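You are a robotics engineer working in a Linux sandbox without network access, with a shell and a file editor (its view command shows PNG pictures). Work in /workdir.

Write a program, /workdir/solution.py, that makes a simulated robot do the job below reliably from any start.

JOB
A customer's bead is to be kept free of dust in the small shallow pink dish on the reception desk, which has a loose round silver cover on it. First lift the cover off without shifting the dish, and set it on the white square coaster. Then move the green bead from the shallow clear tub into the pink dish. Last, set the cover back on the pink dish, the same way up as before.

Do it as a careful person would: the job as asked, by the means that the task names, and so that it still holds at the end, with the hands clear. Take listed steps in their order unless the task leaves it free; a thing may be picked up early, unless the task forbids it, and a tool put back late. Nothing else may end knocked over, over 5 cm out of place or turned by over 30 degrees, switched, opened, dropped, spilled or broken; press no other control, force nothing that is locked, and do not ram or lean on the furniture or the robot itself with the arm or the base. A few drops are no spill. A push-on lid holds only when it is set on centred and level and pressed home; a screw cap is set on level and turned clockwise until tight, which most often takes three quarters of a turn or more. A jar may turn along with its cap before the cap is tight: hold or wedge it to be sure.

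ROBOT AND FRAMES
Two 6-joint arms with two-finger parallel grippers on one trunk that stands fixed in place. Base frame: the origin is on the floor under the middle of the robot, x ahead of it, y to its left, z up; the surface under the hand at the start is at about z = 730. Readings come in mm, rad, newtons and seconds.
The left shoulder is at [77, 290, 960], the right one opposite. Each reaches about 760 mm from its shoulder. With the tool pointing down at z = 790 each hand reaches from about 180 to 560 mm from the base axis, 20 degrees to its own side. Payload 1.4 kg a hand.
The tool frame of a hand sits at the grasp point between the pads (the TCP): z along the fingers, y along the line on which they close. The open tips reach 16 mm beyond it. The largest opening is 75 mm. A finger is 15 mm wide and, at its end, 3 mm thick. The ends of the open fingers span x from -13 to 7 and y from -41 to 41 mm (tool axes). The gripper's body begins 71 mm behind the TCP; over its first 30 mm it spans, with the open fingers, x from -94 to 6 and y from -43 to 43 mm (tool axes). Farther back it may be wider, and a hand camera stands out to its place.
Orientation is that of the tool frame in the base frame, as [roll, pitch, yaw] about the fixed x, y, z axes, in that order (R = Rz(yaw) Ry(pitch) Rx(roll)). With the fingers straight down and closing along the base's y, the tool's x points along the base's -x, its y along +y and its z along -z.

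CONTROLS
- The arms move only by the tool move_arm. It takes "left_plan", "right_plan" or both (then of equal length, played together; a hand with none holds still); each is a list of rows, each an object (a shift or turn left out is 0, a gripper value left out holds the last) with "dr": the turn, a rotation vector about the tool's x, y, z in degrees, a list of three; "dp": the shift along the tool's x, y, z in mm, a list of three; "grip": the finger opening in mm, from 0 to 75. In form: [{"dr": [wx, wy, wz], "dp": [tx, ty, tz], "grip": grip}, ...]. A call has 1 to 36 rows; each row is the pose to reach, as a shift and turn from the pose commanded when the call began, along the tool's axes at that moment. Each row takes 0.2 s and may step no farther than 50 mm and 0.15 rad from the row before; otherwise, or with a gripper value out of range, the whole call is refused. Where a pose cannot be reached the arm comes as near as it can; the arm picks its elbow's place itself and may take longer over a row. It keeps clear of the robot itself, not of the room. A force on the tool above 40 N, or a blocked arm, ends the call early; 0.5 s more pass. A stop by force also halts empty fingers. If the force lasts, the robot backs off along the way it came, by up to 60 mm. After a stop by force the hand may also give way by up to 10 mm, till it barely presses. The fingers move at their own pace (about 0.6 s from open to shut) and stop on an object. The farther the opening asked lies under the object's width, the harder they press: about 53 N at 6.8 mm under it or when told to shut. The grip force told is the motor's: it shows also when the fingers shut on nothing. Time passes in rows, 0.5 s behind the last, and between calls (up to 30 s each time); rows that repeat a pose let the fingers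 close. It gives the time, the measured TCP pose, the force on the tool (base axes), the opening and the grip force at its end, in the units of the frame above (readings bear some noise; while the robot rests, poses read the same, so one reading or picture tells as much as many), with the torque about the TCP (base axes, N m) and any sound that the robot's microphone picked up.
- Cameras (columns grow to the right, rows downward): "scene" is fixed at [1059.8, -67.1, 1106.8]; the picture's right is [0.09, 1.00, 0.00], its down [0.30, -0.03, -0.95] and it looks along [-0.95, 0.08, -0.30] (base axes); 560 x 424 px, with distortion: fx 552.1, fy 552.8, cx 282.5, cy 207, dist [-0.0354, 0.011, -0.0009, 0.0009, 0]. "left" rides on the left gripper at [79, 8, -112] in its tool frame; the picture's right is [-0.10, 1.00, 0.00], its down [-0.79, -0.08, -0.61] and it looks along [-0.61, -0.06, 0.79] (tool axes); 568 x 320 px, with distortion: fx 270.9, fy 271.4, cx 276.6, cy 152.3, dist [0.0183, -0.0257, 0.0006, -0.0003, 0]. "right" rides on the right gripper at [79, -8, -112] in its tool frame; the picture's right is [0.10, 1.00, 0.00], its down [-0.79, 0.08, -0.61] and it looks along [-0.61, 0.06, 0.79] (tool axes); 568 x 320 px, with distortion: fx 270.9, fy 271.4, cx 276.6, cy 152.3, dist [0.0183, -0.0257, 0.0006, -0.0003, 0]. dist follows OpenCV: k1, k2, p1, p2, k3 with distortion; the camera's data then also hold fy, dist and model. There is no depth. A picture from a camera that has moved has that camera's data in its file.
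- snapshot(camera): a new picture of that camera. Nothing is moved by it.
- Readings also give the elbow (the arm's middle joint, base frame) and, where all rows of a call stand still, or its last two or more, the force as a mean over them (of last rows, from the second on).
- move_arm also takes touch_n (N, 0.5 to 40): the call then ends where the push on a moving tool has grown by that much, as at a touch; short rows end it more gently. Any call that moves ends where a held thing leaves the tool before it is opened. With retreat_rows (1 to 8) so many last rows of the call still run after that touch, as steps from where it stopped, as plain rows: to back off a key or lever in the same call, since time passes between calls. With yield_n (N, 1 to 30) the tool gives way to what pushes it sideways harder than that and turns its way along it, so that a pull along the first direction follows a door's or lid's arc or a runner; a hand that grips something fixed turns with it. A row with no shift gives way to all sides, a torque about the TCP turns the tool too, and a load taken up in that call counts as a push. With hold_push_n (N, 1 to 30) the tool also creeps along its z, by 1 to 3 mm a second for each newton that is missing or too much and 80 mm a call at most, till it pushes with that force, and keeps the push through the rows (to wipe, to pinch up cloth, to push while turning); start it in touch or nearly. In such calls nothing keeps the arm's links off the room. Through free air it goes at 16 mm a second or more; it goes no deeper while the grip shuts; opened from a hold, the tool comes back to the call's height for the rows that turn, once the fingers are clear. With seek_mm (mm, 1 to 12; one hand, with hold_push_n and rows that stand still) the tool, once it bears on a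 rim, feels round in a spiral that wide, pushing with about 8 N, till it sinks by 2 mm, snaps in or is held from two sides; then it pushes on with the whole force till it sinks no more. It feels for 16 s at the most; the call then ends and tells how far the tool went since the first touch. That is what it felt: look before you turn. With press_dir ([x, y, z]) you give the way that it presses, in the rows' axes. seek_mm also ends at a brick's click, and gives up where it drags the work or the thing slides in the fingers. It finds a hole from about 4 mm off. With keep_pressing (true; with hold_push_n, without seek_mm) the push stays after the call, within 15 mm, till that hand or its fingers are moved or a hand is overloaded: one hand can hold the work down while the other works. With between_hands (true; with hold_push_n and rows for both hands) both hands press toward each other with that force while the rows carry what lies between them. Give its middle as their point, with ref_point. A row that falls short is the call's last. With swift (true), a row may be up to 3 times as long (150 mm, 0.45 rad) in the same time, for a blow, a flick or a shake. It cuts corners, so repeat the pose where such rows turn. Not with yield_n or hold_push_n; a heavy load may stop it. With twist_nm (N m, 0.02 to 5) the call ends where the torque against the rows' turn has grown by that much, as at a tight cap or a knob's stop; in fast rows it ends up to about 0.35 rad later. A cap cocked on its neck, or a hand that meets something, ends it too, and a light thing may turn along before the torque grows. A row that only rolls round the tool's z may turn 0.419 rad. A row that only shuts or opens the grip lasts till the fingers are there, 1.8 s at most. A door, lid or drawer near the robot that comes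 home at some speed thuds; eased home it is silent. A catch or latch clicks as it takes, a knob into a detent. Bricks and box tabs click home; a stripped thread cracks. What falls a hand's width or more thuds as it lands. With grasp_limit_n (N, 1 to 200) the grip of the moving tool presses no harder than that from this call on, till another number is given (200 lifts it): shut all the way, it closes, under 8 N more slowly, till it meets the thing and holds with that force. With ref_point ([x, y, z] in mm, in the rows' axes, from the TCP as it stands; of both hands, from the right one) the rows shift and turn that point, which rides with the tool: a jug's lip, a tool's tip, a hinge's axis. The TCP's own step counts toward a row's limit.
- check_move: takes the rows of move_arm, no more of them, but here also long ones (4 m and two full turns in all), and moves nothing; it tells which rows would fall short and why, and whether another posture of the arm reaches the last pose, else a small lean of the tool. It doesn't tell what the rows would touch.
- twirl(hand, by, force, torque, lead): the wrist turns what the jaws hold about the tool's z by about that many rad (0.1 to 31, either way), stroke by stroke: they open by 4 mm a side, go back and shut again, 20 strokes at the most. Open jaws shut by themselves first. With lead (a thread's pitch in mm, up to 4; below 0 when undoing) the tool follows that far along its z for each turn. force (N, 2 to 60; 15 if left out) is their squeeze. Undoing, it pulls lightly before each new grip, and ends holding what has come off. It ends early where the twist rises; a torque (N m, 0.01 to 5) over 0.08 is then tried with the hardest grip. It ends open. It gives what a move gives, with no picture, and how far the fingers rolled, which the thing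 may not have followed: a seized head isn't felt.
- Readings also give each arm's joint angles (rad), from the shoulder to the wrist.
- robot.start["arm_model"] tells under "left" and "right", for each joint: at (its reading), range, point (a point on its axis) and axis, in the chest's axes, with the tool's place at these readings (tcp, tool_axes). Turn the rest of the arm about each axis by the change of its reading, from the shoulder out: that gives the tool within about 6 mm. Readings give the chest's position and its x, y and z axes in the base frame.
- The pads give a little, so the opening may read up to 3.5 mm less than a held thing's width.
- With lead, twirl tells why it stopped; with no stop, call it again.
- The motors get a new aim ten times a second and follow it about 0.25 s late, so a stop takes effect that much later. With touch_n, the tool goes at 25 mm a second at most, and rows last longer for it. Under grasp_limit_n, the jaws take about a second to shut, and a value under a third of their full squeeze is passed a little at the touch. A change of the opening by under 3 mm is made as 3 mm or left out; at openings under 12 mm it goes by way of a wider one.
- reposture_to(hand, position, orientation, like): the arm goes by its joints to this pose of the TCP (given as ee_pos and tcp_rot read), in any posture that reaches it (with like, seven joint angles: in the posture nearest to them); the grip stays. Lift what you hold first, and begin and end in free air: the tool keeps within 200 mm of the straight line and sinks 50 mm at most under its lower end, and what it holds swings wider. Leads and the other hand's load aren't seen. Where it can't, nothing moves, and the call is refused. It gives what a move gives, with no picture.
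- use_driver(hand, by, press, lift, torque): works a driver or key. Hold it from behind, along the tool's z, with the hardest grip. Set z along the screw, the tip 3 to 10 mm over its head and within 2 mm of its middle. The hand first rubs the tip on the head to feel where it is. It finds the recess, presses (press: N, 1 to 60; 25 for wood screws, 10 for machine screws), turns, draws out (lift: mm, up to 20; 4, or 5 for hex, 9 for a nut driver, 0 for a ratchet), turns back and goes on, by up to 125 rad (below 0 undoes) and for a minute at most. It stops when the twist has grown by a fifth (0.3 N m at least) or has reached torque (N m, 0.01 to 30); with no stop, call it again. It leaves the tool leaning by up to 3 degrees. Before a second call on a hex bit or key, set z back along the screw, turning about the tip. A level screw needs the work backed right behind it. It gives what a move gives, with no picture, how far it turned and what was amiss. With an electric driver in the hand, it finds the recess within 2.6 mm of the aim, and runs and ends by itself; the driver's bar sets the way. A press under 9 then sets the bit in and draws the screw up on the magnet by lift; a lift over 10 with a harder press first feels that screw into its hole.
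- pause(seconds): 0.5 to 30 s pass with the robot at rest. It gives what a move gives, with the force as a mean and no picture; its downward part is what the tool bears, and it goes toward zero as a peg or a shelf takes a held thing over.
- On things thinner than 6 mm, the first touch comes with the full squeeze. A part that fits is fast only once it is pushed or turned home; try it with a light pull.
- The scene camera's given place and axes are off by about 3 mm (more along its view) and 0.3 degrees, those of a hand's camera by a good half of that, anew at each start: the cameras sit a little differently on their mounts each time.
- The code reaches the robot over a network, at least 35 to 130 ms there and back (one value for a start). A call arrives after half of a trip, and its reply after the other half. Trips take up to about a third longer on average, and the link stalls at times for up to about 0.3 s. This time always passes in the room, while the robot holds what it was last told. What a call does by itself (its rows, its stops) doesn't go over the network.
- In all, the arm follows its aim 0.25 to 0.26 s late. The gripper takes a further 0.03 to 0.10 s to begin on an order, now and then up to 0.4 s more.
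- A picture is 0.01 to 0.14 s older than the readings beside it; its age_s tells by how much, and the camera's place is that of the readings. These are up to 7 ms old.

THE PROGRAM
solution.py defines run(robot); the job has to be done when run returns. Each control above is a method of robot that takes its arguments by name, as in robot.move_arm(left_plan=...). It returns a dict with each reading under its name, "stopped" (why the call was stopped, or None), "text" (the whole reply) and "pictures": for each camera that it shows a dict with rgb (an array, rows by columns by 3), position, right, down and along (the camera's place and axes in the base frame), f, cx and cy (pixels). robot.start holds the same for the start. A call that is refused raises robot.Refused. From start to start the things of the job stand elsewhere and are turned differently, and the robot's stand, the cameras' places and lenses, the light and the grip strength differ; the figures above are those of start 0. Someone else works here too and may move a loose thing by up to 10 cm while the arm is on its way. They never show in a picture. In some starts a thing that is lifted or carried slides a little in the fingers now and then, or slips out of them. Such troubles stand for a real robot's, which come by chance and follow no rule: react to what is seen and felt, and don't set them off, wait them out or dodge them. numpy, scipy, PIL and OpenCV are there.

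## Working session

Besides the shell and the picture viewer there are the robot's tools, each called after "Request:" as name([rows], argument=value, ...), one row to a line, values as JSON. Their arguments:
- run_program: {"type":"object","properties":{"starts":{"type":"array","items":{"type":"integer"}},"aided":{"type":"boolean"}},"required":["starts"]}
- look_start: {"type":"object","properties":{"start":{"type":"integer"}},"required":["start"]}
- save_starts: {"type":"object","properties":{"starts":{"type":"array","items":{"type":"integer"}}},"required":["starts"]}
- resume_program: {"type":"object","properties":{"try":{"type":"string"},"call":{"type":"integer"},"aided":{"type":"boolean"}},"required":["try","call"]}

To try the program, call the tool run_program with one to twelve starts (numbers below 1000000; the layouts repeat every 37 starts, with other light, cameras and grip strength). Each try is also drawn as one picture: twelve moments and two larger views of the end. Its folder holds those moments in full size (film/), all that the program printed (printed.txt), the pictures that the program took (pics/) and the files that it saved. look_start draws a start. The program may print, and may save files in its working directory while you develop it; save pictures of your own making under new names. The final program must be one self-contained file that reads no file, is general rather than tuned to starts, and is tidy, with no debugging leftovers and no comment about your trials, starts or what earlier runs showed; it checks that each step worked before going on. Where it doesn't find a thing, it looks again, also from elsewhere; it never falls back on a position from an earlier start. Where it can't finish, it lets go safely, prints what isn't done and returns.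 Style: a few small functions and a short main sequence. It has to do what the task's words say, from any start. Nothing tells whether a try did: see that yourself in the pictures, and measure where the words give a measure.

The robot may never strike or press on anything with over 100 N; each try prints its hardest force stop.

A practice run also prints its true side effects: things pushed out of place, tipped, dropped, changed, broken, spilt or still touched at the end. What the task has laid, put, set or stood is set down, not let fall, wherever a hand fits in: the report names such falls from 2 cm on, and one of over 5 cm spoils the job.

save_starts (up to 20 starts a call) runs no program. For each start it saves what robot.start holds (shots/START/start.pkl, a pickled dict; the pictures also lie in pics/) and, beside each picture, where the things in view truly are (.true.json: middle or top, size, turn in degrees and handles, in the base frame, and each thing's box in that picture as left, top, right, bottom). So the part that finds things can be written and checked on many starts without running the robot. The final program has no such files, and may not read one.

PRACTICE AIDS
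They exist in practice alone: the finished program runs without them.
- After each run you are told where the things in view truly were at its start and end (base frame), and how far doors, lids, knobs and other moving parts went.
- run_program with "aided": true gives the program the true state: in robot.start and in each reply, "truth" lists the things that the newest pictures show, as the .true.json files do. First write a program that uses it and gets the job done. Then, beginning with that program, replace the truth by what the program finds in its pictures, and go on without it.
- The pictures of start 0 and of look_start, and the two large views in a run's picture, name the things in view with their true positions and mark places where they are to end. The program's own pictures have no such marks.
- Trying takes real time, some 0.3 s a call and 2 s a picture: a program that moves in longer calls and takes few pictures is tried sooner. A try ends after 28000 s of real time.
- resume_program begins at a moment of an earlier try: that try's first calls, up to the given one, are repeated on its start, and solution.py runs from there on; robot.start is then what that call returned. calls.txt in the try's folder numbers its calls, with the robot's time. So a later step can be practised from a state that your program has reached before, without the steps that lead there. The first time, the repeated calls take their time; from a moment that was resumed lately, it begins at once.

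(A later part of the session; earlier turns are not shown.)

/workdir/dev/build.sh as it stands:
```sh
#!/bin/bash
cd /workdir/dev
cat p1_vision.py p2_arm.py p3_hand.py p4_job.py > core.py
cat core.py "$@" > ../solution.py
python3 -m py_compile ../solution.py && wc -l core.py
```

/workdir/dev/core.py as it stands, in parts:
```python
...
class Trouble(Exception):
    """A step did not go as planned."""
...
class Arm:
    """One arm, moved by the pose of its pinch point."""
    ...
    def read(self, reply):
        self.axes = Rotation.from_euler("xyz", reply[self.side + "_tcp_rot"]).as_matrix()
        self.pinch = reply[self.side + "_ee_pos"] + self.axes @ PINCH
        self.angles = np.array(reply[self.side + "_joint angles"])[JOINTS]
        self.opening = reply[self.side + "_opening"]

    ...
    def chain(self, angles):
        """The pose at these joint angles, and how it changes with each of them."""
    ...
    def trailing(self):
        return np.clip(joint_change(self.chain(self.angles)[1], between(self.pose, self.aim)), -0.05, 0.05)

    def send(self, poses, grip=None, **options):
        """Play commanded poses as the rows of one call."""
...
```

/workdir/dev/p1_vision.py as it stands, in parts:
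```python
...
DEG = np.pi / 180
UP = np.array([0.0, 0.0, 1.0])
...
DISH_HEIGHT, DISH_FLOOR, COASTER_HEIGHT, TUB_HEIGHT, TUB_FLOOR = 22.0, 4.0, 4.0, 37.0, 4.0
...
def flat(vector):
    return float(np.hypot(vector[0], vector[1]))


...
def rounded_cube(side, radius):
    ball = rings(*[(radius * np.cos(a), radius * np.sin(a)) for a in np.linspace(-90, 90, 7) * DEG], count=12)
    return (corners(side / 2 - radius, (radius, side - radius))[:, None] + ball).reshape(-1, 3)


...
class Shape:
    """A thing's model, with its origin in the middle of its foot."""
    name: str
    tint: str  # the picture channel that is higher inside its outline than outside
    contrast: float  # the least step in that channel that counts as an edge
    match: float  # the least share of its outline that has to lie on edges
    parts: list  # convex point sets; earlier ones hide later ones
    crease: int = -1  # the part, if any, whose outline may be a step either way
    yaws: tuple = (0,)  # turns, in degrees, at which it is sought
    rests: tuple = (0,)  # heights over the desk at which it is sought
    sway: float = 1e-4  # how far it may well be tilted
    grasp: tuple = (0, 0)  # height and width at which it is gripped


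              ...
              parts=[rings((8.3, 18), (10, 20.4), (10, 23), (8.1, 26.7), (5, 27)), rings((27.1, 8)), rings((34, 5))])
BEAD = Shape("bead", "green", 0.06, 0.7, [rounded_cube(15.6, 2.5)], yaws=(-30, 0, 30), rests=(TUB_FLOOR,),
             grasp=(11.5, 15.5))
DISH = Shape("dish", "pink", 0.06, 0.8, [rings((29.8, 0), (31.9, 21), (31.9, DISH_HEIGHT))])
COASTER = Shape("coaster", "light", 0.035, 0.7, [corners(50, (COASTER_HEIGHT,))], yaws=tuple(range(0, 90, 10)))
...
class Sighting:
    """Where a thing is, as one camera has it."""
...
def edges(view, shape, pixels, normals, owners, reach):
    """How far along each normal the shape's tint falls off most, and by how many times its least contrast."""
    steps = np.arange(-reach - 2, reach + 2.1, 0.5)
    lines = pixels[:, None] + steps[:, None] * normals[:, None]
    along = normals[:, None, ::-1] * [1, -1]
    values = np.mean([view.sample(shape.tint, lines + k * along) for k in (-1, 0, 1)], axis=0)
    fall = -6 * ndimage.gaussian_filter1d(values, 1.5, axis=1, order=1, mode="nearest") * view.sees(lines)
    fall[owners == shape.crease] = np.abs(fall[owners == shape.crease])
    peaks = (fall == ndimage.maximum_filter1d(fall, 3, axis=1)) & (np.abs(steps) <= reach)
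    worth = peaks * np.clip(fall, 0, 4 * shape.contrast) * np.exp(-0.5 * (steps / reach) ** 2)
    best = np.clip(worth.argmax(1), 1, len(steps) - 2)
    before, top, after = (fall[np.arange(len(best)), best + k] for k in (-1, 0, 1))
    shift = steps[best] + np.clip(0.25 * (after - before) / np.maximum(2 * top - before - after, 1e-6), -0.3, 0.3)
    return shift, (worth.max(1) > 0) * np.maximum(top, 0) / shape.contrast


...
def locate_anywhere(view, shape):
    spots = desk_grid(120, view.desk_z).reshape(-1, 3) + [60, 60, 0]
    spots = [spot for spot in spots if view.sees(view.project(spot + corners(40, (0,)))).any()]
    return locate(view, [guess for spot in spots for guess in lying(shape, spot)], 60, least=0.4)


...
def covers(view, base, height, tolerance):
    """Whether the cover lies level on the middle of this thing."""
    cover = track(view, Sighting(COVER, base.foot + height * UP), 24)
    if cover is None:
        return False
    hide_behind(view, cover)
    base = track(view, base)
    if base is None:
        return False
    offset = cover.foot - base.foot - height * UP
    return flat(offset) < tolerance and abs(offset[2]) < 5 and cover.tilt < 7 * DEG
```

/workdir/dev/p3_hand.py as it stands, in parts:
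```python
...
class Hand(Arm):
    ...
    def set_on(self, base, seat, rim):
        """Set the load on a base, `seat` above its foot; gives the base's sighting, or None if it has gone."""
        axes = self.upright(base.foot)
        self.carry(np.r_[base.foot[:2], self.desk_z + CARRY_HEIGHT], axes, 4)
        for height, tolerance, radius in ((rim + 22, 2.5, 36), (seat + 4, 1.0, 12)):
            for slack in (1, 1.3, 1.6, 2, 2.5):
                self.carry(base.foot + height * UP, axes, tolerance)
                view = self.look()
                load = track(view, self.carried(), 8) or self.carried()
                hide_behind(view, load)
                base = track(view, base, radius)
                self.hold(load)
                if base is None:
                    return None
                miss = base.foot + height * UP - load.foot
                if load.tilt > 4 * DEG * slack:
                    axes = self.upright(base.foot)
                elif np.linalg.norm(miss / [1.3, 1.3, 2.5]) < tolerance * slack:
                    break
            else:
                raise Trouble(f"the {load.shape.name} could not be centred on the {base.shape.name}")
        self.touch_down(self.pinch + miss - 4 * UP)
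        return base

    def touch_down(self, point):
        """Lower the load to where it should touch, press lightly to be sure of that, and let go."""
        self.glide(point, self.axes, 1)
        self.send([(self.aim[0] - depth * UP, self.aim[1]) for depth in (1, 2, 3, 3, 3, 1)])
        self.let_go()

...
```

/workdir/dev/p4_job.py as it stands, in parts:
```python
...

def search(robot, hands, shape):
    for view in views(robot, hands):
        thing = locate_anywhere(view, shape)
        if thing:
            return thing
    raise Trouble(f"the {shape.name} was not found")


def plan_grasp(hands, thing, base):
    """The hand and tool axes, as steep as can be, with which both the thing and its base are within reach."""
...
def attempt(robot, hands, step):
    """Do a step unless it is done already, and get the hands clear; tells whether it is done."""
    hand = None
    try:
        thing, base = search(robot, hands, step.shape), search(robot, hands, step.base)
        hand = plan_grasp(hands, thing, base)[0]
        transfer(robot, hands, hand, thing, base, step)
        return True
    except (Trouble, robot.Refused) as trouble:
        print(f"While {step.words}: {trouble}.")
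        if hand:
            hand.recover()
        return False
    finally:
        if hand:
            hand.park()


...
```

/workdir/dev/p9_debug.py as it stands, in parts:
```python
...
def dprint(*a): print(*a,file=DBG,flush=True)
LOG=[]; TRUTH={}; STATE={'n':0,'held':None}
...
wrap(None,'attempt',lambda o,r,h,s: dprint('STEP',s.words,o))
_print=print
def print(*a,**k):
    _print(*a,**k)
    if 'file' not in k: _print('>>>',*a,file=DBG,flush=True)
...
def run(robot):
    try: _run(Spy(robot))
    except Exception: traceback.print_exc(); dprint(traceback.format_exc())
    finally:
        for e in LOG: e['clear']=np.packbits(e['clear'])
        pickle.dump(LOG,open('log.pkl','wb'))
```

Request:
run_program(starts=[2,4,9,12,13,18,33,38,100,101,102,103], aided=true)

```text
start 2: the program ran to its end; ended at 204 s after 123 calls; force stops 0; side effects: none; picture: runs/008_start2/film.png
truly, at the start (base frame, mm): plug middle [500.0, 40.0, 766.0], turned -90.0 degrees; blank coaster middle [378.0, 244.0, 732.0], turned 180.0 degrees; letter bead middle [540.0, -130.0, 742.0], turned -90.0 degrees; resin mould middle [500.0, 40.0, 741.0], turned -90.0 degrees; lidded tub middle [544.0, -134.0, 749.0], turned -90.0 degrees; price stand middle [570.0, -273.0, 880.0], turned -178.0 degrees; block frame middle [400.0, -437.0, 1120.0], turned -98.0 degrees
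truly, at the end (base frame, mm): plug middle [500.0, 39.0, 766.0], turned -90.0 degrees; blank coaster middle [378.0, 244.0, 732.0], turned 180.0 degrees; resin mould middle [500.0, 39.0, 741.0], turned -90.0 degrees; block frame middle [400.0, -437.0, 1120.0], turned -98.0 degrees; price stand middle [570.0, -273.0, 880.0], turned -178.0 degrees; lidded tub middle [544.0, -134.0, 749.0], turned -90.0 degrees; craft case lid middle [548.0, 519.0, 791.0], turned to -0.0 degrees (shut 0.0, open 115.0); craft case middle [548.0, 519.0, 755.0], turned -58.0 degrees; water bottle middle [709.0, -184.0, 864.0], turned -90.0 degrees
truly, parts that move: craft case lid turns from 0 (shut) to 115 (open) degrees: -0 at the start, -0 to -0 on the way, -0 at the end
Done: the bead lies in the dish and the cover is back on it.

start 4: the program ran to its end; ended at 192 s after 120 calls; force stops 0; side effects: none; picture: runs/008_start4/film.png
truly, at the start (base frame, mm): plug middle [450.0, -10.0, 766.0], turned -90.0 degrees; blank coaster middle [344.0, 102.0, 732.0], turned -91.0 degrees; letter bead middle [490.0, -180.0, 742.0], turned -90.0 degrees; resin mould middle [450.0, -10.0, 741.0], turned -90.0 degrees; lidded tub middle [494.0, -184.0, 749.0], turned -90.0 degrees; price stand middle [520.0, -323.0, 880.0], turned -178.0 degrees; lid middle [659.0, -234.0, 993.0], turned -90.0 degrees; water bottle middle [659.0, -234.0, 864.0], turned -90.0 degrees; block frame middle [350.0, -487.0, 1120.0], turned -98.0 degrees; mobile phone middle [686.0, -83.0, 734.0], turned 10.0 degrees; drink flask lid middle [712.0, 207.0, 878.0], turned -90.0 degrees; craft case lid middle [498.0, 469.0, 791.0], turned to -0.0 degrees (shut 0.0, open 115.0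)
truly, at the end (base frame, mm): plug middle [452.0, -10.0, 766.0], turned -90.0 degrees; blank coaster middle [344.0, 102.0, 732.0], turned -91.0 degrees; resin mould middle [450.0, -10.0, 741.0], turned -90.0 degrees; price stand middle [520.0, -323.0, 880.0], turned -178.0 degrees; lidded tub middle [494.0, -184.0, 749.0], turned -90.0 degrees; block frame middle [350.0, -487.0, 1120.0], turned -98.0 degrees; craft case lid middle [498.0, 469.0, 791.0], turned to -0.0 degrees (shut 0.0, open 115.0); craft case middle [498.0, 469.0, 755.0], turned -58.0 degrees; lid middle [659.0, -234.0, 993.0], turned -90.0 degrees; water bottle middle [659.0, -234.0, 864.0], turned -90.0 degrees; drink flask lid middle [712.0, 207.0, 878.0], turned -90.0 degrees
truly, parts that move: craft case lid turns from 0 (shut) to 115 (open) degrees: -0 at the start, -0 to -0 on the way, -0 at the end
Done: the bead lies in the dish and the cover is back on it.

start 9: the program ran to its end; ended at 622 s after 359 calls; force stops 0; side effects: none; picture: runs/008_start9/film.png
truly, at the start (base frame, mm): plug middle [550.0, -10.0, 766.0], turned -90.0 degrees; blank coaster middle [565.0, 134.0, 732.0], turned 37.0 degrees; letter bead middle [590.0, -180.0, 742.0], turned -90.0 degrees; resin mould middle [550.0, -10.0, 741.0], turned -90.0 degrees; lidded tub middle [594.0, -184.0, 749.0], turned -90.0 degrees; price stand middle [620.0, -323.0, 880.0], turned -178.0 degrees; lid middle [759.0, -234.0, 993.0], turned -90.0 degrees; water bottle middle [759.0, -234.0, 864.0], turned -90.0 degrees
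truly, at the end (base frame, mm): plug middle [549.0, -11.0, 766.0], turned -100.0 degrees; blank coaster middle [566.0, 135.0, 732.0], turned 37.0 degrees; resin mould middle [549.0, -11.0, 741.0], turned -90.0 degrees; price stand middle [620.0, -323.0, 880.0], turned -178.0 degrees; lidded tub middle [594.0, -184.0, 749.0], turned -90.0 degrees; craft case lid middle [598.0, 469.0, 791.0], turned to -0.0 degrees (shut 0.0, open 115.0); craft case middle [598.0, 469.0, 755.0], turned -58.0 degrees
truly, parts that move: craft case lid turns from 0 (shut) to 115 (open) degrees: -0 at the start, -0 to -0 on the way, -0 at the end
While setting the cover back on the dish: the cover does not lie as it should.
While setting the cover on the coaster: the left arm was stopped (stopped in row 14 (left hand): the held thing left the tool; the commanded pose is now the measured one).
While setting the cover back on the dish: the left arm was stopped (stopped in row 15 (left hand): the held thing left the tool; the commanded pose is now the measured one).
While setting the cover back on the dish: the cover does not lie as it should.
Done: the bead lies in the dish and the cover is back on it.

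start 12: the program ran to its end; ended at 251 s after 157 calls; force stops 0; side effects: none; picture: runs/008_start12/film.png
truly, at the start (base frame, mm): plug middle [500.0, -10.0, 766.0], turned -90.0 degrees; blank coaster middle [598.0, 156.0, 732.0], turned -39.0 degrees; letter bead middle [540.0, -180.0, 742.0], turned -90.0 degrees; resin mould middle [500.0, -10.0, 741.0], turned -90.0 degrees; lidded tub middle [544.0, -184.0, 749.0], turned -90.0 degrees; price stand middle [570.0, -323.0, 880.0], turned -178.0 degrees; block frame middle [400.0, -487.0, 1120.0], turned -98.0 degrees; lid middle [709.0, -234.0, 993.0], turned -90.0 degrees; water bottle middle [709.0, -234.0, 864.0], turned -90.0 degrees
truly, at the end (base frame, mm): plug middle [500.0, -11.0, 766.0], turned -90.0 degrees; blank coaster middle [598.0, 156.0, 732.0], turned -39.0 degrees; resin mould middle [500.0, -10.0, 741.0], turned -90.0 degrees; price stand middle [570.0, -323.0, 880.0], turned -178.0 degrees; block frame middle [400.0, -487.0, 1120.0], turned -98.0 degrees; lidded tub middle [544.0, -184.0, 749.0], turned -90.0 degrees; craft case lid middle [548.0, 469.0, 791.0], turned to -0.0 degrees (shut 0.0, open 115.0); craft case middle [548.0, 469.0, 755.0], turned -58.0 degrees; lid middle [709.0, -234.0, 993.0], turned -90.0 degrees; water bottle middle [709.0, -234.0, 864.0], turned -90.0 degrees
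truly, parts that move: craft case lid turns from 0 (shut) to 115 (open) degrees: -0 at the start, -0 to -0 on the way, -0 at the end
Done: the bead lies in the dish and the cover is back on it.

start 13: the program ran to its end; ended at 440 s after 268 calls; force stops 0; side effects: none; picture: runs/008_start13/film.png
truly, at the start (base frame, mm): plug middle [500.0, 40.0, 766.0], turned -90.0 degrees; blank coaster middle [415.0, 175.0, 732.0], turned -86.0 degrees; letter bead middle [540.0, -130.0, 742.0], turned -90.0 degrees; resin mould middle [500.0, 40.0, 741.0], turned -90.0 degrees; lidded tub middle [544.0, -134.0, 749.0], turned -90.0 degrees; price stand middle [570.0, -273.0, 880.0], turned -178.0 degrees; lid middle [709.0, -184.0, 993.0], turned -90.0 degrees; drink flask lid middle [762.0, 257.0, 878.0], turned -90.0 degrees; water bottle middle [709.0, -184.0, 864.0], turned -90.0 degrees; craft case lid middle [548.0, 519.0, 791.0], turned to -0.0 degrees (shut 0.0, open 115.0); drink flask middle [762.0, 257.0, 793.0], turned -90.0 degrees
truly, at the end (base frame, mm): plug middle [415.0, 175.0, 747.0], turned -90.0 degrees; blank coaster middle [415.0, 175.0, 732.0], turned -86.0 degrees; letter bead middle [493.0, 34.0, 742.0], turned -54.0 degrees; resin mould middle [500.0, 40.0, 741.0], turned -90.0 degrees; price stand middle [570.0, -273.0, 880.0], turned -178.0 degrees; lidded tub middle [544.0, -134.0, 749.0], turned -90.0 degrees; craft case lid middle [548.0, 519.0, 791.0], turned to -0.0 degrees (shut 0.0, open 115.0); craft case middle [548.0, 519.0, 755.0], turned -58.0 degrees; lid middle [709.0, -184.0, 993.0], turned -90.0 degrees; water bottle middle [709.0, -184.0, 864.0], turned -90.0 degrees
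truly, parts that move: craft case lid turns from 0 (shut) to 115 (open) degrees: -0 at the start, -0 to -0 on the way, -0 at the end
While setting the cover back on the dish: the left arm was stopped (stopped in row 9 (left hand): the held thing left the tool; the commanded pose is now the measured one).
While moving the bead into the dish: the bead was not found.
While moving the bead into the dish: the bead was not found.
While moving the bead into the dish: the bead was not found.
While moving the bead into the dish: the bead was not found.
While moving the bead into the dish: the bead was not found.
While moving the bead into the dish: the bead was not found.
While moving the bead into the dish: the bead was not found.
Not done: moving the bead into the dish, setting the cover back on the dish.

start 18: the program ran to its end; ended at 357 s after 216 calls; force stops 0; side effects: none; picture: runs/008_start18/film.png
truly, at the start (base frame, mm): plug middle [450.0, -10.0, 766.0], turned -90.0 degrees; blank coaster middle [318.0, 105.0, 732.0], turned -156.0 degrees; letter bead middle [490.0, -180.0, 742.0], turned -90.0 degrees; resin mould middle [450.0, -10.0, 741.0], turned -90.0 degrees; lidded tub middle [494.0, -183.0, 749.0], turned -90.0 degrees; price stand middle [520.0, -323.0, 880.0], turned -178.0 degrees; block frame middle [350.0, -486.0, 1120.0], turned -98.0 degrees; drink flask lid middle [712.0, 208.0, 878.0], turned -90.0 degrees; drink flask middle [712.0, 208.0, 793.0], turned -90.0 degrees; craft case lid middle [498.0, 470.0, 791.0], turned to -0.0 degrees (shut 0.0, open 115.0)
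truly, at the end (base frame, mm): plug middle [448.0, -10.0, 766.0], turned -91.0 degrees; blank coaster middle [318.0, 105.0, 732.0], turned -156.0 degrees; resin mould middle [450.0, -10.0, 741.0], turned -90.0 degrees; price stand middle [520.0, -323.0, 880.0], turned -178.0 degrees; lidded tub middle [494.0, -183.0, 749.0], turned -90.0 degrees; block frame middle [350.0, -486.0, 1120.0], turned -98.0 degrees; craft case lid middle [498.0, 470.0, 791.0], turned to -0.0 degrees (shut 0.0, open 115.0); craft case middle [498.0, 470.0, 755.0], turned -58.0 degrees; water bottle middle [659.0, -234.0, 864.0], turned -90.0 degrees; drink flask lid middle [712.0, 208.0, 878.0], turned -90.0 degrees
truly, parts that move: craft case lid turns from 0 (shut) to 115 (open) degrees: -0 at the start, -0 to -0 on the way, -0 at the end
While setting the cover back on the dish: the cover does not lie as it should.
Done: the bead lies in the dish and the cover is back on it.

start 33: the program ran to its end; ended at 216 s after 133 calls; force stops 0; side effects: none; picture: runs/008_start33/film.png
truly, at the start (base frame, mm): plug middle [450.0, -10.0, 766.0], turned -90.0 degrees; blank coaster middle [362.0, 138.0, 732.0], turned 92.0 degrees; letter bead middle [490.0, -180.0, 742.0], turned -90.0 degrees; resin mould middle [450.0, -10.0, 741.0], turned -90.0 degrees; lidded tub middle [494.0, -184.0, 749.0], turned -90.0 degrees; price stand middle [520.0, -323.0, 880.0], turned -178.0 degrees; drink flask lid middle [712.0, 207.0, 878.0], turned -90.0 degrees; craft case lid middle [498.0, 469.0, 791.0], turned to -0.0 degrees (shut 0.0, open 115.0); lid middle [659.0, -234.0, 993.0], turned -90.0 degrees; drink flask middle [712.0, 207.0, 793.0],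 turned -90.0 degrees; block frame middle [350.0, -487.0, 1120.0], turned -98.0 degrees; water bottle middle [659.0, -234.0, 864.0], turned -90.0 degrees; craft case middle [498.0, 469.0, 755.0], turned -58.0 degrees; mobile phone middle [686.0, -83.0, 734.0], turned 10.0 degrees
truly, at the end (base frame, mm): plug middle [451.0, -10.0, 766.0], turned -91.0 degrees; blank coaster middle [362.0, 138.0, 732.0], turned 92.0 degrees; resin mould middle [450.0, -10.0, 741.0], turned -90.0 degrees; price stand middle [520.0, -323.0, 880.0], turned -178.0 degrees; lidded tub middle [494.0, -184.0, 749.0], turned -90.0 degrees; block frame middle [350.0, -487.0, 1120.0], turned -98.0 degrees; craft case lid middle [498.0, 469.0, 791.0], turned to -0.0 degrees (shut 0.0, open 115.0); craft case middle [498.0, 469.0, 755.0], turned -58.0 degrees; lid middle [659.0, -234.0, 993.0], turned -90.0 degrees; water bottle middle [659.0, -234.0, 864.0], turned -90.0 degrees; drink flask lid middle [712.0, 207.0, 878.0], turned -90.0 degrees
truly, parts that move: craft case lid turns from 0 (shut) to 115 (open) degrees: -0 at the start, -0 to -0 on the way, -0 at the end
Done: the bead lies in the dish and the cover is back on it.

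start 38: the program ran to its end; ended at 200 s after 121 calls; force stops 0; side effects: none; picture: runs/008_start38/film.png
truly, at the start (base frame, mm): plug middle [500.0, -10.0, 766.0], turned -90.0 degrees; blank coaster middle [477.0, 164.0, 732.0], turned 5.0 degrees; letter bead middle [540.0, -180.0, 742.0], turned -90.0 degrees; resin mould middle [500.0, -10.0, 741.0], turned -90.0 degrees; price stand middle [570.0, -323.0, 880.0], turned -178.0 degrees; lidded tub middle [544.0, -184.0, 749.0], turned -90.0 degrees; lid middle [709.0, -234.0, 993.0], turned -90.0 degrees; water bottle middle [709.0, -234.0, 864.0], turned -90.0 degrees; craft case lid middle [548.0, 469.0, 791.0], turned to -0.0 degrees (shut 0.0, open 115.0); drink flask lid middle [762.0, 207.0, 878.0], turned -90.0 degrees; craft case middle [548.0, 469.0, 755.0], turned -58.0 degrees; drink flask middle [762.0, 207.0, 793.0], turned -90.0 degrees
truly, at the end (base frame, mm): plug middle [500.0, -11.0, 766.0], turned -90.0 degrees; blank coaster middle [477.0, 164.0, 732.0], turned 5.0 degrees; resin mould middle [500.0, -10.0, 741.0], turned -90.0 degrees; price stand middle [570.0, -323.0, 880.0], turned -178.0 degrees; lidded tub middle [544.0, -184.0, 749.0], turned -90.0 degrees; craft case lid middle [548.0, 469.0, 791.0], turned to -0.0 degrees (shut 0.0, open 115.0); craft case middle [548.0, 469.0, 755.0], turned -58.0 degrees; lid middle [709.0, -234.0, 993.0], turned -90.0 degrees; water bottle middle [709.0, -234.0, 864.0], turned -90.0 degrees
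truly, parts that move: craft case lid turns from 0 (shut) to 115 (open) degrees: -0 at the start, -0 to -0 on the way, -0 at the end
Done: the bead lies in the dish and the cover is back on it.

start 100: the program ran to its end; ended at 209 s after 124 calls; force stops 0; side effects: none; picture: runs/008_start100/film.png
truly, at the start (base frame, mm): plug middle [450.0, -10.0, 766.0], turned -90.0 degrees; blank coaster middle [518.0, 154.0, 732.0], turned -4.0 degrees; letter bead middle [490.0, -180.0, 742.0], turned -90.0 degrees; resin mould middle [450.0, -10.0, 741.0], turned -90.0 degrees; lidded tub middle [494.0, -184.0, 749.0], turned -90.0 degrees; price stand middle [520.0, -323.0, 880.0], turned -178.0 degrees; lid middle [659.0, -234.0, 993.0], turned -90.0 degrees; water bottle middle [659.0, -234.0, 864.0], turned -90.0 degrees; block frame middle [350.0, -487.0, 1120.0], turned -98.0 degrees; mobile phone middle [686.0, -83.0, 734.0], turned 10.0 degrees; drink flask lid middle [712.0, 207.0, 878.0], turned -90.0 degrees; craft case lid middle [498.0, 469.0, 791.0], turned to -0.0 degrees (shut 0.0, open 115.0)
truly, at the end (base frame, mm): plug middle [450.0, -9.0, 766.0], turned -89.0 degrees; blank coaster middle [518.0, 154.0, 732.0], turned -4.0 degrees; resin mould middle [450.0, -10.0, 741.0], turned -90.0 degrees; price stand middle [520.0, -323.0, 880.0], turned -178.0 degrees; lidded tub middle [494.0, -184.0, 749.0], turned -90.0 degrees; block frame middle [350.0, -487.0, 1120.0], turned -98.0 degrees; craft case lid middle [498.0, 469.0, 791.0], turned to -0.0 degrees (shut 0.0, open 115.0); craft case middle [498.0, 469.0, 755.0], turned -58.0 degrees; lid middle [659.0, -234.0, 993.0], turned -90.0 degrees; water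 bottle middle [659.0, -234.0, 864.0], turned -90.0 degrees; drink flask lid middle [712.0, 207.0, 878.0], turned -90.0 degrees
truly, parts that move: craft case lid turns from 0 (shut) to 115 (open) degrees: -0 at the start, -0 to -0 on the way, -0 at the end
Done: the bead lies in the dish and the cover is back on it.

start 101: the program ran to its end; ended at 213 s after 128 calls; force stops 0; side effects: none; picture: runs/008_start101/film.png
truly, at the start (base frame, mm): plug middle [450.0, -60.0, 766.0], turned -90.0 degrees; blank coaster middle [552.0, -16.0, 732.0], turned 171.0 degrees; letter bead middle [490.0, -230.0, 742.0], turned -90.0 degrees; resin mould middle [450.0, -60.0, 741.0], turned -90.0 degrees; price stand middle [520.0, -373.0, 880.0], turned -178.0 degrees; lidded tub middle [494.0, -234.0, 749.0], turned -90.0 degrees; lid middle [659.0, -284.0, 993.0], turned -90.0 degrees; water bottle middle [659.0, -284.0, 864.0], turned -90.0 degrees
truly, at the end (base frame, mm): plug middle [449.0, -60.0, 766.0], turned -78.0 degrees; blank coaster middle [552.0, -16.0, 732.0], turned 171.0 degrees; letter bead middle [445.0, -63.0, 742.0], turned -59.0 degrees; resin mould middle [450.0, -60.0, 741.0], turned -90.0 degrees; price stand middle [520.0, -373.0, 880.0], turned -178.0 degrees; lidded tub middle [494.0, -234.0, 749.0], turned -90.0 degrees; craft case lid middle [498.0, 419.0, 791.0], turned to -0.0 degrees (shut 0.0, open 115.0); craft case middle [498.0, 419.0, 755.0], turned -58.0 degrees; block frame middle [350.0, -537.0, 1120.0], turned -98.0 degrees; lid middle [659.0, -284.0, 993.0], turned -90.0 degrees; water bottle middle [659.0, -284.0, 864.0], turned -90.0 degrees; drink flask lid middle [712.0, 157.0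, 878.0], turned -90.0 degrees
truly, parts that move: craft case lid turns from 0 (shut) to 115 (open) degrees: -0 at the start, -0 to -0 on the way, -0 at the end
Done: the bead lies in the dish and the cover is back on it.

start 102: the program ran to its end; ended at 383 s after 242 calls; force stops 0; side effects: none; picture: runs/008_start102/film.png
truly, at the start (base frame, mm): plug middle [450.0, -60.0, 766.0], turned -90.0 degrees; blank coaster middle [407.0, 101.0, 732.0], turned -116.0 degrees; letter bead middle [490.0, -230.0, 742.0], turned -90.0 degrees; resin mould middle [450.0, -60.0, 741.0], turned -90.0 degrees; lidded tub middle [494.0, -234.0, 749.0], turned -90.0 degrees; price stand middle [520.0, -373.0, 880.0], turned -178.0 degrees; craft case lid middle [498.0, 419.0, 791.0], turned to -0.0 degrees (shut 0.0, open 115.0); block frame middle [350.0, -537.0, 1120.0], turned -98.0 degrees; drink flask lid middle [712.0, 157.0, 878.0], turned -90.0 degrees; craft case middle [498.0, 419.0, 755.0], turned -58.0 degrees; water bottle middle [659.0, -284.0, 864.0], turned -90.0 degrees; drink flask middle [712.0, 157.0, 793.0], turned -90.0 degrees
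truly, at the end (base frame, mm): plug middle [449.0, -58.0, 766.0], turned -90.0 degrees; blank coaster middle [407.0, 101.0, 732.0], turned -116.0 degrees; resin mould middle [450.0, -60.0, 741.0], turned -90.0 degrees; price stand middle [520.0, -373.0, 880.0], turned -178.0 degrees; lidded tub middle [494.0, -234.0, 749.0], turned -90.0 degrees; craft case lid middle [498.0, 419.0, 791.0], turned to -0.0 degrees (shut 0.0, open 115.0); craft case middle [498.0, 419.0, 755.0], turned -58.0 degrees; block frame middle [350.0, -537.0, 1120.0], turned -98.0 degrees; water bottle middle [659.0, -284.0, 864.0], turned -90.0 degrees; drink flask lid middle [712.0, 157.0, 878.0], turned -90.0 degrees
truly, parts that move: craft case lid turns from 0 (shut) to 115 (open) degrees: -0 at the start, -0 to -0 on the way, -0 at the end
While setting the cover back on the dish: the cover does not lie as it should.
Done: the bead lies in the dish and the cover is back on it.

start 103: the program ran to its end; ended at 192 s after 118 calls; force stops 0; side effects: none; picture: runs/008_start103/film.png
truly, at the start (base frame, mm): plug middle [450.0, -10.0, 766.0], turned -90.0 degrees; blank coaster middle [356.0, 178.0, 732.0], turned -112.0 degrees; letter bead middle [490.0, -180.0, 742.0], turned -90.0 degrees; resin mould middle [450.0, -10.0, 741.0], turned -90.0 degrees; lidded tub middle [494.0, -184.0, 749.0], turned -90.0 degrees; price stand middle [520.0, -323.0, 880.0], turned -178.0 degrees; lid middle [659.0, -234.0, 993.0], turned -90.0 degrees; water bottle middle [659.0, -234.0, 864.0], turned -90.0 degrees; mobile phone middle [686.0, -83.0, 734.0], turned 10.0 degrees
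truly, at the end (base frame, mm): plug middle [451.0, -9.0, 766.0], turned -91.0 degrees; blank coaster middle [356.0, 178.0, 732.0], turned -112.0 degrees; resin mould middle [450.0, -10.0, 741.0], turned -90.0 degrees; price stand middle [520.0, -323.0, 880.0], turned -178.0 degrees; lidded tub middle [494.0, -184.0, 749.0], turned -90.0 degrees; craft case lid middle [498.0, 469.0, 791.0], turned to -0.0 degrees (shut 0.0, open 115.0); craft case middle [498.0, 469.0, 755.0], turned -58.0 degrees; lid middle [659.0, -234.0, 993.0], turned -90.0 degrees; water bottle middle [659.0, -234.0, 864.0], turned -90.0 degrees; drink flask lid middle [712.0, 207.0, 878.0], turned -90.0 degrees
truly, parts that move: craft case lid turns from 0 (shut) to 115 (open) degrees: -0 at the start, -0 to -0 on the way, -0 at the end
Done: the bead lies in the dish and the cover is back on it.
```

```bash
cd /workdir/runs; for s in 9 13; do echo "=== $s"; grep -n -B7 -A2 "REPLY" 008_start$s/debug.txt | cut -c1-200; done; for s in 9 18 102; do echo "=== $s"; grep -B14 "does not lie" 008_start$s/debug.txt | cut -c1-170; done
```

```text
=== 9
165-  #135 snapshot left
166-    cover: [555.2 -20.6 761.4] spin [-1.4 -0.8 -0.6] lean [-3.  -1.2] m0.68 s0.73 handle-pinch [ 1.6  0.6 -1. ] err [ 2.2 -8.6  9.4]
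167-  #137 settle miss [ 0.1  0.5 -1.2]
168-  #138 snapshot left
169-    cover: [555.7 -20.3 761.4] spin [-1.1 -0.3 -8.4] lean [-2.7 -1. ] m0.69 s0.76 handle-pinch [-0.1  1.  -1.9] err [ 2.7 -8.3  9.4]
170-  #139 grip 0 -> 19.7 [556.  -20.9 783.2]
171-  #140 rise [552.7 -19.  796.4] 19.7
172:   REPLY t: 242.5 ; left_ee_pos: [561.6, 129.7, 810.9] ; left_tcp_rot: [-3.129, 0.619, 2.824] ; left_wrist_force: [0.7, -0.3, 0.4] ; left_torque: [0.02, 0.03, 0.0] ; left_opening: 0.0 ; left_grasp
173->>> While setting the cover on the coaster: the left arm was stopped (stopped in row 14 (left hand): the held thing left the tool; the commanded pose is now the measured one).
174-  #142 grip 0 -> 0.0 [568.6 127.3 803.9]
--
249-  #199 settle miss [-1.4  0.  -2.7]
250-  #200 snapshot left
251-    cover: [566.2 132.  740.1] spin [  0.5  -0.3 -13.7] lean [-2.7 -1.7] m0.76 s0.89 handle-pinch [ -0.    1.6 -34.2] err [ 3.2 -3.   6.1]
252-  #202 settle miss [0.3 0.  0.9]
253-  #203 snapshot left
254-    cover: [566.2 131.9 740. ] spin [  0.3  -0.6 -21.9] lean [-2.7 -1.9] m0.75 s0.73 handle-pinch [-0.6 -0.  -0. ] err [ 3.2 -3.1  6. ]
255-  #204 grip 0 -> 19.7 [566.6 132.3 760. ]
256:   REPLY t: 356.3 ; left_ee_pos: [559.0, 135.3, 797.8] ; left_tcp_rot: [-3.114, 0.565, 2.839] ; left_wrist_force: [-0.9, -0.1, 0.2] ; left_torque: [-0.03, 0.02, -0.05] ; left_opening: 0.0 ; left_g
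257->>> While setting the cover back on the dish: the left arm was stopped (stopped in row 15 (left hand): the held thing left the tool; the commanded pose is now the measured one).
258-  #206 grip 0 -> 0.0 [565.6 132.9 790.5]
=== 13
126-  #97 snapshot left
127-    cover: [414.5 169.4 737.3] spin [ 0.2 -0.1 -2.9] lean [ 1.7 -2.8] m0.80 s0.77 handle-pinch [-0.9 -1.  -0.2] err [ 1.5 -5.6  3.3]
128-  #99 settle miss [-0.1  0.5 -0.3]
129-  #100 snapshot left
130-    cover: [415.2 169.6 737.8] spin [ 0.3 -0.2 -1.1] lean [ 1.7 -2.9] m0.79 s0.76 handle-pinch [0.4 0.7 0.3] err [ 2.2 -5.4  3.8]
131-  #101 grip 0 -> 19.6 [414.7 168.9 759.7]
132-  #102 rise [412.1 170.2 801.3] 19.6
133:   REPLY t: 164.6 ; left_ee_pos: [458.4, 90.9, 812.8] ; left_tcp_rot: [3.1, 0.349, 2.663] ; left_wrist_force: [-0.4, -0.2, 0.7] ; left_torque: [0.0, 0.0, 0.05] ; left_opening: 0.0 ; left_grasp_for
134->>> While setting the cover back on the dish: the left arm was stopped (stopped in row 9 (left hand): the held thing left the tool; the commanded pose is now the measured one).
135-  #104 grip 0 -> 0.0 [463.3  88.8 804.1]
=== 9
    cover: [548.2 -18.6 782.9] spin [0.2 0.1 5.7] lean [-3.  -1.2] m0.71 s0.71 handle-pinch [-2.   1.   0.1] err [ 0.2 -8.6  8.9]
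    dish: [549.6 -18.5 740.2] spin [0.  0.  1.5] lean [-2.9 -1.1] m1.00 s0.49  err [ 0.6 -8.5 10.2]
  #106 settle miss [ 0.9 -0.5  0.6]
      truth cover [548. -10. 774. -90.   0.] -> [549. -10. 756. -90.   1.]
  #107 snapshot left
    cover: [549.4 -18.3 766.3] spin [0.2 0.3 7.1] lean [-3.1 -1.3] m0.70 s0.72 handle-pinch [-1.9  1.   0.1] err [ 0.4 -8.3 10.3]
    dish: [550.4 -18.  741.3] spin [0.  0.  3.3] lean [-3.  -1.1] m1.00 s0.46  err [ 1.4 -8.  11.3]
  #110 grip 32 -> 32.0 [554.6 -21.2 784.6]
  #111 rise [554.3 -19.3 803.2] 32.0
      truth cover [549. -10. 756. -90.   1.] -> [553. -12. 752. -90.   0.]
  #114 snapshot left
    cover: [551.8 -19.9 758.7] spin [-1.  -1.1 12.2] lean [-3.1 -1.2] m0.75 s0.94  err [-1.2 -7.9  6.7]
    dish: [547.9 -17.5 739.6] spin [ 0.  0. -7.] lean [-3.1 -1.4] m1.00 s0.37  err [-1.1 -7.5  9.6]
    covers False
>>> While setting the cover back on the dish: the cover does not lie as it should.
--
  #252 snapshot left
    cover: [552.1 -17.3 767.2] spin [0.5 0.1 6.6] lean [-3.  -1.2] m0.75 s0.71 handle-pinch [-2.2  1.1  0.4] err [ 1.1 -6.3  9.2]
    dish: [550.5 -16.5 740.3] spin [0.  0.  4.9] lean [-3.  -1.2] m1.00 s0.51  err [ 1.5 -6.5 10.3]
  #255 settle miss [-0.4 -0.3 -0.5]
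  #256 snapshot left
    cover: [551.3 -16.6 767.7] spin [0.6 0.3 7.8] lean [-3.  -1.2] m0.74 s0.71 handle-pinch [-2.2  1.1  0.4] err [ 1.3 -6.6  9.7]
    dish: [550.4 -16.5 740.2] spin [0.  0.  4.9] lean [-3.  -1.1] m1.00 s0.50  err [ 1.4 -6.5 10.2]
  #259 grip 32 -> 31.6 [553.3 -18.6 781.4]
  #260 rise [554.7 -20.  802.5] 31.6
      truth cover [550. -10. 758. -95.   1.] -> [550. -10. 752. -95.   0.]
  #263 snapshot left
    cover: [551.8 -18.7 757.7] spin [-0.1 -0.2 -0.8] lean [-2.8 -0.9] m0.70 s0.92  err [ 1.8 -8.7  5.7]
    dish: [548.5 -17.3 739.4] spin [ 0.   0.  -0.4] lean [-3.  -1.3] m1.00 s0.35  err [-0.5 -7.3  9.4]
    covers False
>>> While setting the cover back on the dish: the cover does not lie as it should.
=== 18
    cover: [447.3   0.  769.5] spin [ 0.9  0.5 -2. ] lean [-0.7  6.2] m0.77 s0.69 handle-pinch [ 0.1 -0.3  0.2] err [-1.7  9.  -2.5]
    dish: [448.3  -1.6 728.2] spin [ 0.   0.  -9.8] lean [-0.6  6.3] m1.00 s0.48  err [-1.7  8.4 -1.8]
  #122 settle miss [ 0.1 -0.2 -1.2]
      truth cover [449.  -9. 772. -91.   1.] -> [449. -11. 758. -91.   1.]
  #123 snapshot left
    cover: [448.1  -2.1 755.5] spin [ 0.7 -0.1  1. ] lean [-0.9  6.1] m0.75 s0.69 handle-pinch [ 0.1 -0.3  0.3] err [-0.9  8.9 -2.5]
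    dish: [448.4  -1.2 728.4] spin [  0.    0.  -26.9] lean [-0.8  6.2] m1.00 s0.39  err [-1.6  8.8 -1.6]
  #126 grip 32 -> 31.8 [449.9  -0.6 770.4]
  #127 rise [451.3  -1.1 789.1] 31.8
      truth cover [449. -11. 758. -91.   1.] -> [450. -11. 752. -91.   0.]
  #130 snapshot left
    cover: [450.   -2.7 745.6] spin [-0.2 -0.3 -2.5] lean [-0.6  6.5] m0.73 s0.91  err [ 0.   8.3 -6.4]
    dish: [447.7   0.2 726.6] spin [ -0.    0.  -29.1] lean [-1.   6.2] m1.00 s0.37  err [-2.3 10.2 -3.4]
    covers False
>>> While setting the cover back on the dish: the cover does not lie as it should.
=== 102
  #124 snapshot left
    cover: [452.6 -68.8 763.5] spin [  0.7  -0.5 -25.4] lean [-0.6 -1.4] m0.79 s0.67 handle-pinch [ 0.1 -0.3  3.4] err [ 2.6 -7.8  6.5]
    dish: [451.7 -66.9 737.9] spin [0.  0.  9.5] lean [-0.5 -1.4] m1.00 s0.42  err [ 1.7 -6.9  7.9]
  #125 settle miss [-0.1 -0.2  0.2]
  #126 snapshot left
    cover: [452.5 -67.6 763.7] spin [  0.9  -0.6 -22.7] lean [-0.7 -1.5] m0.79 s0.67 handle-pinch [ 0.  -0.3  3.4] err [ 2.5 -7.6  6.7]
    dish: [451.7 -66.7 737.9] spin [0.  0.  1.3] lean [-0.6 -1.5] m1.00 s0.41  err [ 1.7 -6.7  7.9]
  #129 grip 32 -> 32.0 [454.5 -68.5 784.3]
  #130 rise [454.2 -67.2 802.7] 32.0
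      truth cover [450. -60. 757. -90.   1.] -> [452. -63. 752. -90.   0.]
  #133 snapshot left
    cover: [452.9 -71.9 756.9] spin [  0.1  -0.1 -12.3] lean [-0.4 -1.3] m0.76 s0.92  err [ 0.9 -8.9  4.9]
    dish: [449.2 -67.3 737.5] spin [0.  0.  3.3] lean [-0.8 -1.4] m1.00 s0.40  err [-0.8 -7.3  7.5]
    covers False
>>> While setting the cover back on the dish: the cover does not lie as it should.
```

```bash
cd /workdir/dev; cat > t7.py <<'E'
import pickle,glob,sys,numpy as np
np.set_printoptions(precision=1,suppress=True,linewidth=200)
from collections import defaultdict
D=defaultdict(list); M=defaultdict(list)
for f in sorted(sum([glob.glob(f'../runs/{p}*/log.pkl') for p in sys.argv[1:]],[])):
    for e in pickle.load(open(f,'rb')):
        if len(e['args'])==0: continue
        F={x['name']:x for x in e['fits'] if x['fit'] is not None}
        eye=np.array(e['pic']['position']); pinch=e['args'][0]
        for n,x in F.items(): M[n,x['radius']].append(x['match'])
        for a,b in(('cover','dish'),('cover','coaster'),('bead','dish')):
            if a in F and b in F and a in e['truth'] and b in e['truth']:
                d=(F[a]['fit'][:3]-e['truth'][a][:3])-(F[b]['fit'][:3]-e['truth'][b][:3])
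                r=F[a]['fit'][:3]+[0,0,8]-eye; dist=np.linalg.norm(r); r/=dist; u=np.r_[r[:2],0]/np.hypot(*r[:2]); s=np.cross([0,0,1],u)
                tied=d-r*d[2]/r[2]
                D[a,b,'far' if dist>185 else 'near'].append([dist,d@u,d@s,d[2],d@r,tied@u])
for k,v in D.items(): v=np.array(v); print(k,len(v),'dist,out,side,z,ray,tied-out mean',v.mean(0),'sd',v.std(0))
for k,v in sorted(M.items()): print(k,len(v),np.percentile(v,[0,5,25,50,100])*100)
E
python3 t7.py 007 008; grep -c settle ../runs/008*/debug.txt; sed -n '/STEP moving/,$p' ../runs/008_start12/debug.txt | cut -c1-150 | head -70
```

```text
('cover', 'coaster', 'near') 65 dist,out,side,z,ray,tied-out mean [154.3  -0.1  -0.   -0.   -0.   -0.1] sd [2.5 0.5 0.4 0.6 0.6 0.7]
('cover', 'coaster', 'far') 27 dist,out,side,z,ray,tied-out mean [239.6  -1.7  -0.3   0.2  -1.3  -1.5] sd [2.7 0.6 0.3 0.3 0.4 0.7]
('bead', 'dish', 'near') 56 dist,out,side,z,ray,tied-out mean [153.3   5.6  -0.2  -3.8   6.7   0.5] sd [3.6 2.  0.5 1.8 2.6 0.9]
('cover', 'dish', 'near') 49 dist,out,side,z,ray,tied-out mean [153.5   0.3  -0.1  -1.1   1.   -1. ] sd [2.6 0.5 0.4 0.4 0.6 0.7]
('cover', 'dish', 'far') 17 dist,out,side,z,ray,tied-out mean [229.8   1.9  -0.   -2.5   3.   -0.6] sd [1.7 0.8 0.3 0.7 1.  0.7]
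('bead', 8) 56 [52.9 56.2 56.2 61.1 71.4]
('bead', 18) 41 [ 82.5  82.9  89.7  94.4 100. ]
('bead', 42) 14 [ 92.   92.2  96.  100.  100. ]
('bead', 60) 3 [ 75.   75.4  77.1  79.2 100. ]
('coaster', 12) 33 [100. 100. 100. 100. 100.]
('coaster', 18) 27 [ 98.5 100.  100.  100.  100. ]
('coaster', 36) 32 [100. 100. 100. 100. 100.]
('coaster', 42) 19 [ 86.7  98.  100.  100.  100. ]
('coaster', 60) 2 [100. 100. 100. 100. 100.]
('cover', 8) 114 [59.5 67.  75.5 80.1 93.4]
('cover', 18) 120 [55.6 64.2 70.7 75.6 84.6]
('cover', 24) 44 [61.9 70.4 74.1 77.7 88.7]
('cover', 42) 41 [64.  69.3 74.6 76.4 88.1]
('cover', 60) 4 [59.7 60.3 62.6 67.8 76.4]
('dish', 12) 69 [100. 100. 100. 100. 100.]
('dish', 18) 50 [100. 100. 100. 100. 100.]
('dish', 36) 37 [100. 100. 100. 100. 100.]
('dish', 42) 19 [100. 100. 100. 100. 100.]
('dish', 60) 2 [100. 100. 100. 100. 100.]
../runs/008_start100/debug.txt:23
../runs/008_start101/debug.txt:22
../runs/008_start102/debug.txt:43
../runs/008_start103/debug.txt:22
../runs/008_start12/debug.txt:24
../runs/008_start13/debug.txt:28
../runs/008_start18/debug.txt:35
../runs/008_start2/debug.txt:22
../runs/008_start33/debug.txt:20
../runs/008_start38/debug.txt:21
../runs/008_start4/debug.txt:23
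../runs/008_start9/debug.txt:56
STEP moving the bead into the dish True
  #114 snapshot scene
    cover: [605.1 150.8 734.2] spin [-0.9 -0.3 -2.5] lean [-0.  0.] m0.70 s0.82  err [ 5.1 -4.2  0.2]
  #115 snapshot scene
    dish: [504.4 -14.4 730.5] spin [-0.   0.  -1.9] lean [-0.   0.1] m1.00 s1.00  err [ 4.4 -4.4  0.5]
  plan left pitch 24
  #117 snapshot left
    dish: [500.1 -14.4 732.3] spin [ -0.    0.  -14.6] lean [0.1 0.1] m1.00 s1.00  err [ 0.1 -4.4  2.3]
    holds_bead True
    cover: none (r24)
    covers False
  #119 snapshot left
    cover: [600.7 153.5 733.4] spin [ 0.8 -1.7  9.4] lean [ 0.4 -0. ] m0.76 s0.97  err [ 0.7 -1.5 -0.6]
  plan left pitch 24
  #125 settle miss [-1.9  0.3  1.9]
  #126 snapshot left
    cover: [603.3 152.2 734.1] spin [ 0.4 -0.8 11.4] lean [-0.   0.4] m0.73 s0.92 handle-pinch [  1.1   0.2 -30.9] err [ 3.3 -2.8  0.1]
  #131 settle miss [1.8 0.5 0.4]
  #132 snapshot left
    cover: [603.3 152.7 734. ] spin [ 0.3 -0.5 10. ] lean [0.1 0.2] m0.65 s0.77 handle-pinch [0.9 1.1 0.2] err [ 3.3 -2.3  0. ]
  #137 settle miss [-1.   0.2 -0.1]
  #138 snapshot left
    cover: [603.2 152.6 733.9] spin [ 0.3 -0.4  3.9] lean [0.1 0.2] m0.67 s0.77 handle-pinch [-1.9  0.5 -0.6] err [ 3.2 -2.4 -0.1]
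  #139 grip 0 -> 19.9 [604.2 152.9 756.8]
  #140 rise [602.3 153.  797.2] 19.9
  #141 settle miss [ 1.6 -1.   4.1]
  #142 settle miss [-0.7  0.7  1.5]
      truth cover [600. 155. 734. -70.   0.] -> [500. -10. 773. -90.   1.]
  #143 snapshot left
    cover: [500.6 -14.7 775.2] spin [ 0.2  0.3 -6.6] lean [0.2 0.1] m0.80 s0.71 handle-pinch [-1.9  1.1 -0.8] err [ 0.6 -4.7  2.2]
    dish: [500.6 -14.3 733.5] spin [  0.    0.  -14.9] lean [0.3 0.3] m1.00 s0.42  err [ 0.6 -4.3  3.5]
  #148 settle miss [ 1.  -0.2  0.1]
      truth cover [500. -10. 773. -90.   1.] -> [499. -10. 757. -90.   1.]
  #149 snapshot left
    cover: [500.3 -14.7 759.6] spin [  0.    0.3 -11. ] lean [0.1 0.1] m0.79 s0.71 handle-pinch [-1.7  1.1 -0.8] err [ 1.3 -4.7  2.6]
    dish: [500.7 -14.2 733.9] spin [ -0.    0.  -15.3] lean [0. 0.] m1.00 s0.42  err [ 0.7 -4.2  3.9]
  #152 grip 32 -> 31.8 [502.7 -15.7 775.9]
  #153 rise [502.6 -14.9 796.4] 31.8
      truth cover [499. -10. 757. -90.   1.] -> [500. -11. 752. -90.   0.]
  #156 snapshot left
    cover: [502.  -15.2 753.7] spin [ 0.  -0.2 -0.4] lean [0.3 0.2] m0.71 s0.91  err [ 2.  -4.2  1.7]
    dish: [500.6 -13.4 733.9] spin [ -0.   0. -11.] lean [0.1 0.1] m1.00 s0.35  err [ 0.6 -3.4  3.9]
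    covers True
STEP setting the cover back on the dish True
>>> Done: the bead lies in the dish and the cover is back on it.
```

```bash
cd /workdir/dev; python3 - <<'E'
import pickle,glob,numpy as np
np.set_printoptions(precision=1,suppress=True,linewidth=200)
for f in sorted(glob.glob('../runs/00[78]*/log.pkl')):
    for e in pickle.load(open(f,'rb')):
        for x in e['fits']:
            if x['radius']==8 and x['fit'] is not None:
                d=x['fit']-x['guess']
                if np.linalg.norm(d[:3])>(2 if x['name']=='cover' else 3) or np.hypot(*d[3:5])>.035: print(f[8:-8],e['n'],x['name'],d[:3],d[3:5]*57.3,e['truth'][x['name']][4])
E
python3 - <<'E'
s=open('/workdir/dev/p1_vision.py').read()
s=s.replace('''    crease: int = -1 ''','''    bleed: float = 0.0  # by how many pixels its edges show outside its true outline
    crease: int = -1 ''')
s=s.replace('''[rounded_cube(15.6, 2.5)], yaws=(-30, 0, 30), rests=(TUB_FLOOR,),
             grasp=(11.5, 15.5))''','''[rounded_cube(15.6, 2.5)], bleed=-0.55, yaws=(-30, 0, 30),
             rests=(TUB_FLOOR,), grasp=(11, 15.3))''')
s=s.replace("(31.9, DISH_HEIGHT))])","(31.9, DISH_HEIGHT))], bleed=0.45)")
s=s.replace("    return shift, (worth.max(1) > 0)","    return shift - shape.bleed, (worth.max(1) > 0)")
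s=s.replace('''    offset = cover.foot - base.foot - height * UP
    return flat(offset) < tolerance and abs(offset[2]) < 5 and cover.tilt < 7 * DEG''','''    offset, ray = cover.foot - base.foot - height * UP, cover.foot - view.eye
    return flat(offset - ray * offset[2] / ray[2]) < tolerance and abs(offset[2]) < 5 and cover.tilt < 7 * DEG''')
open('/workdir/dev/p1_vision.py','w').write(s)
s=open('/workdir/dev/p3_hand.py').read()
s=s.replace("(seat + 4, 1.0, 12)","(seat + 3, 1.0, 12)")
s=s.replace("self.touch_down(self.pinch + miss - 4 * UP)","self.touch_down(self.pinch + miss - 3 * UP)")
s=s.replace('''        """Lower the load to where it should touch, press lightly to be sure of that, and let go."""
        self.glide(point, self.axes, 1)
        self.send([(self.aim[0] - depth * UP, self.aim[1]) for depth in (1, 2, 3, 3, 3, 1)])
''','''        self.glide(point, self.axes, 0.5)
''')
open('/workdir/dev/p3_hand.py','w').write(s)
s=open('/workdir/dev/p4_job.py').read()
s=s.replace('''        thing = locate_anywhere(view, shape)
        if thing:
            return thing
    raise Trouble(f"the {shape.name} was not found")
''','''        thing = locate_anywhere(view, shape)
        if thing:
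            return thing
    if otherwise:
        return otherwise
    raise Trouble(f"the {shape.name} was not found")
''').replace("def search(robot, hands, shape):","def search(robot, hands, shape, otherwise=None):")
s=s.replace('''        thing, base = search(robot, hands, step.shape), search(robot, hands, step.base)
''','''        base = search(robot, hands, step.base)
        thing = search(robot, hands, step.shape, otherwise=Sighting(step.shape, base.foot))
''')
open('/workdir/dev/p4_job.py','w').write(s)
s=open('/workdir/dev/p9_debug.py').read()
s=s.replace("_print=print","""MOVES=[]
_glide=Arm.glide
def glide(a,p,A,pace=25.0):
    m=dict(side=a.side,n=STATE['n']+1,target=(p,A),pace=pace,before=a.pose,q0=a.angles,aim0=a.aim,lead0=a.trailing(),lag=a.lag.copy(),caller=traceback.extract_stack()[-2].name,held=bool(a.load))
    try: _glide(a,p,A,pace)
    finally:
        m.update(after=a.pose,q1=a.angles,aim1=a.aim,lead1=a.trailing(),J=a.chain(a.angles)[1]); MOVES.append(m)
        if m['caller']=='touch_down': dprint(f"  #{STATE['n']} down",p-m['before'][0],'miss',p-a.pinch)
Arm.glide=glide
_grip=Arm.grip
def grip(a,w,**k):
    p=a.pinch; _grip(a,w,**k)
    if w<34: dprint('     creep',a.pinch-p)
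Arm.grip=grip
_print=print""")
s=s.replace("pickle.dump(LOG,open('log.pkl','wb'))","pickle.dump(LOG,open('log.pkl','wb')); pickle.dump(MOVES,open('moves.pkl','wb'))")
open('/workdir/dev/p9_debug.py','w').write(s)
E
./build.sh p9_debug.py
```

```text
008_start100 63 bead [ 3.4  1.9 -1.1] [0. 0.] 0.0
008_start101 114 cover [-0.5 -1.  -5.3] [ 0.8 -0.3] 1.0
008_start13 135 cover [-0.3 -3.  -6.5] [-4.6 -1.2] 6.0
008_start18 73 bead [ 2.2  2.2 -2.5] [-0.  0.] 2.0
008_start9 28 cover [-1.8 -0.1 -1.1] [0.5 0.4] 1.0
008_start9 243 cover [-1.1  1.9 -0. ] [0.5 0.2] 1.0
741 core.py
```

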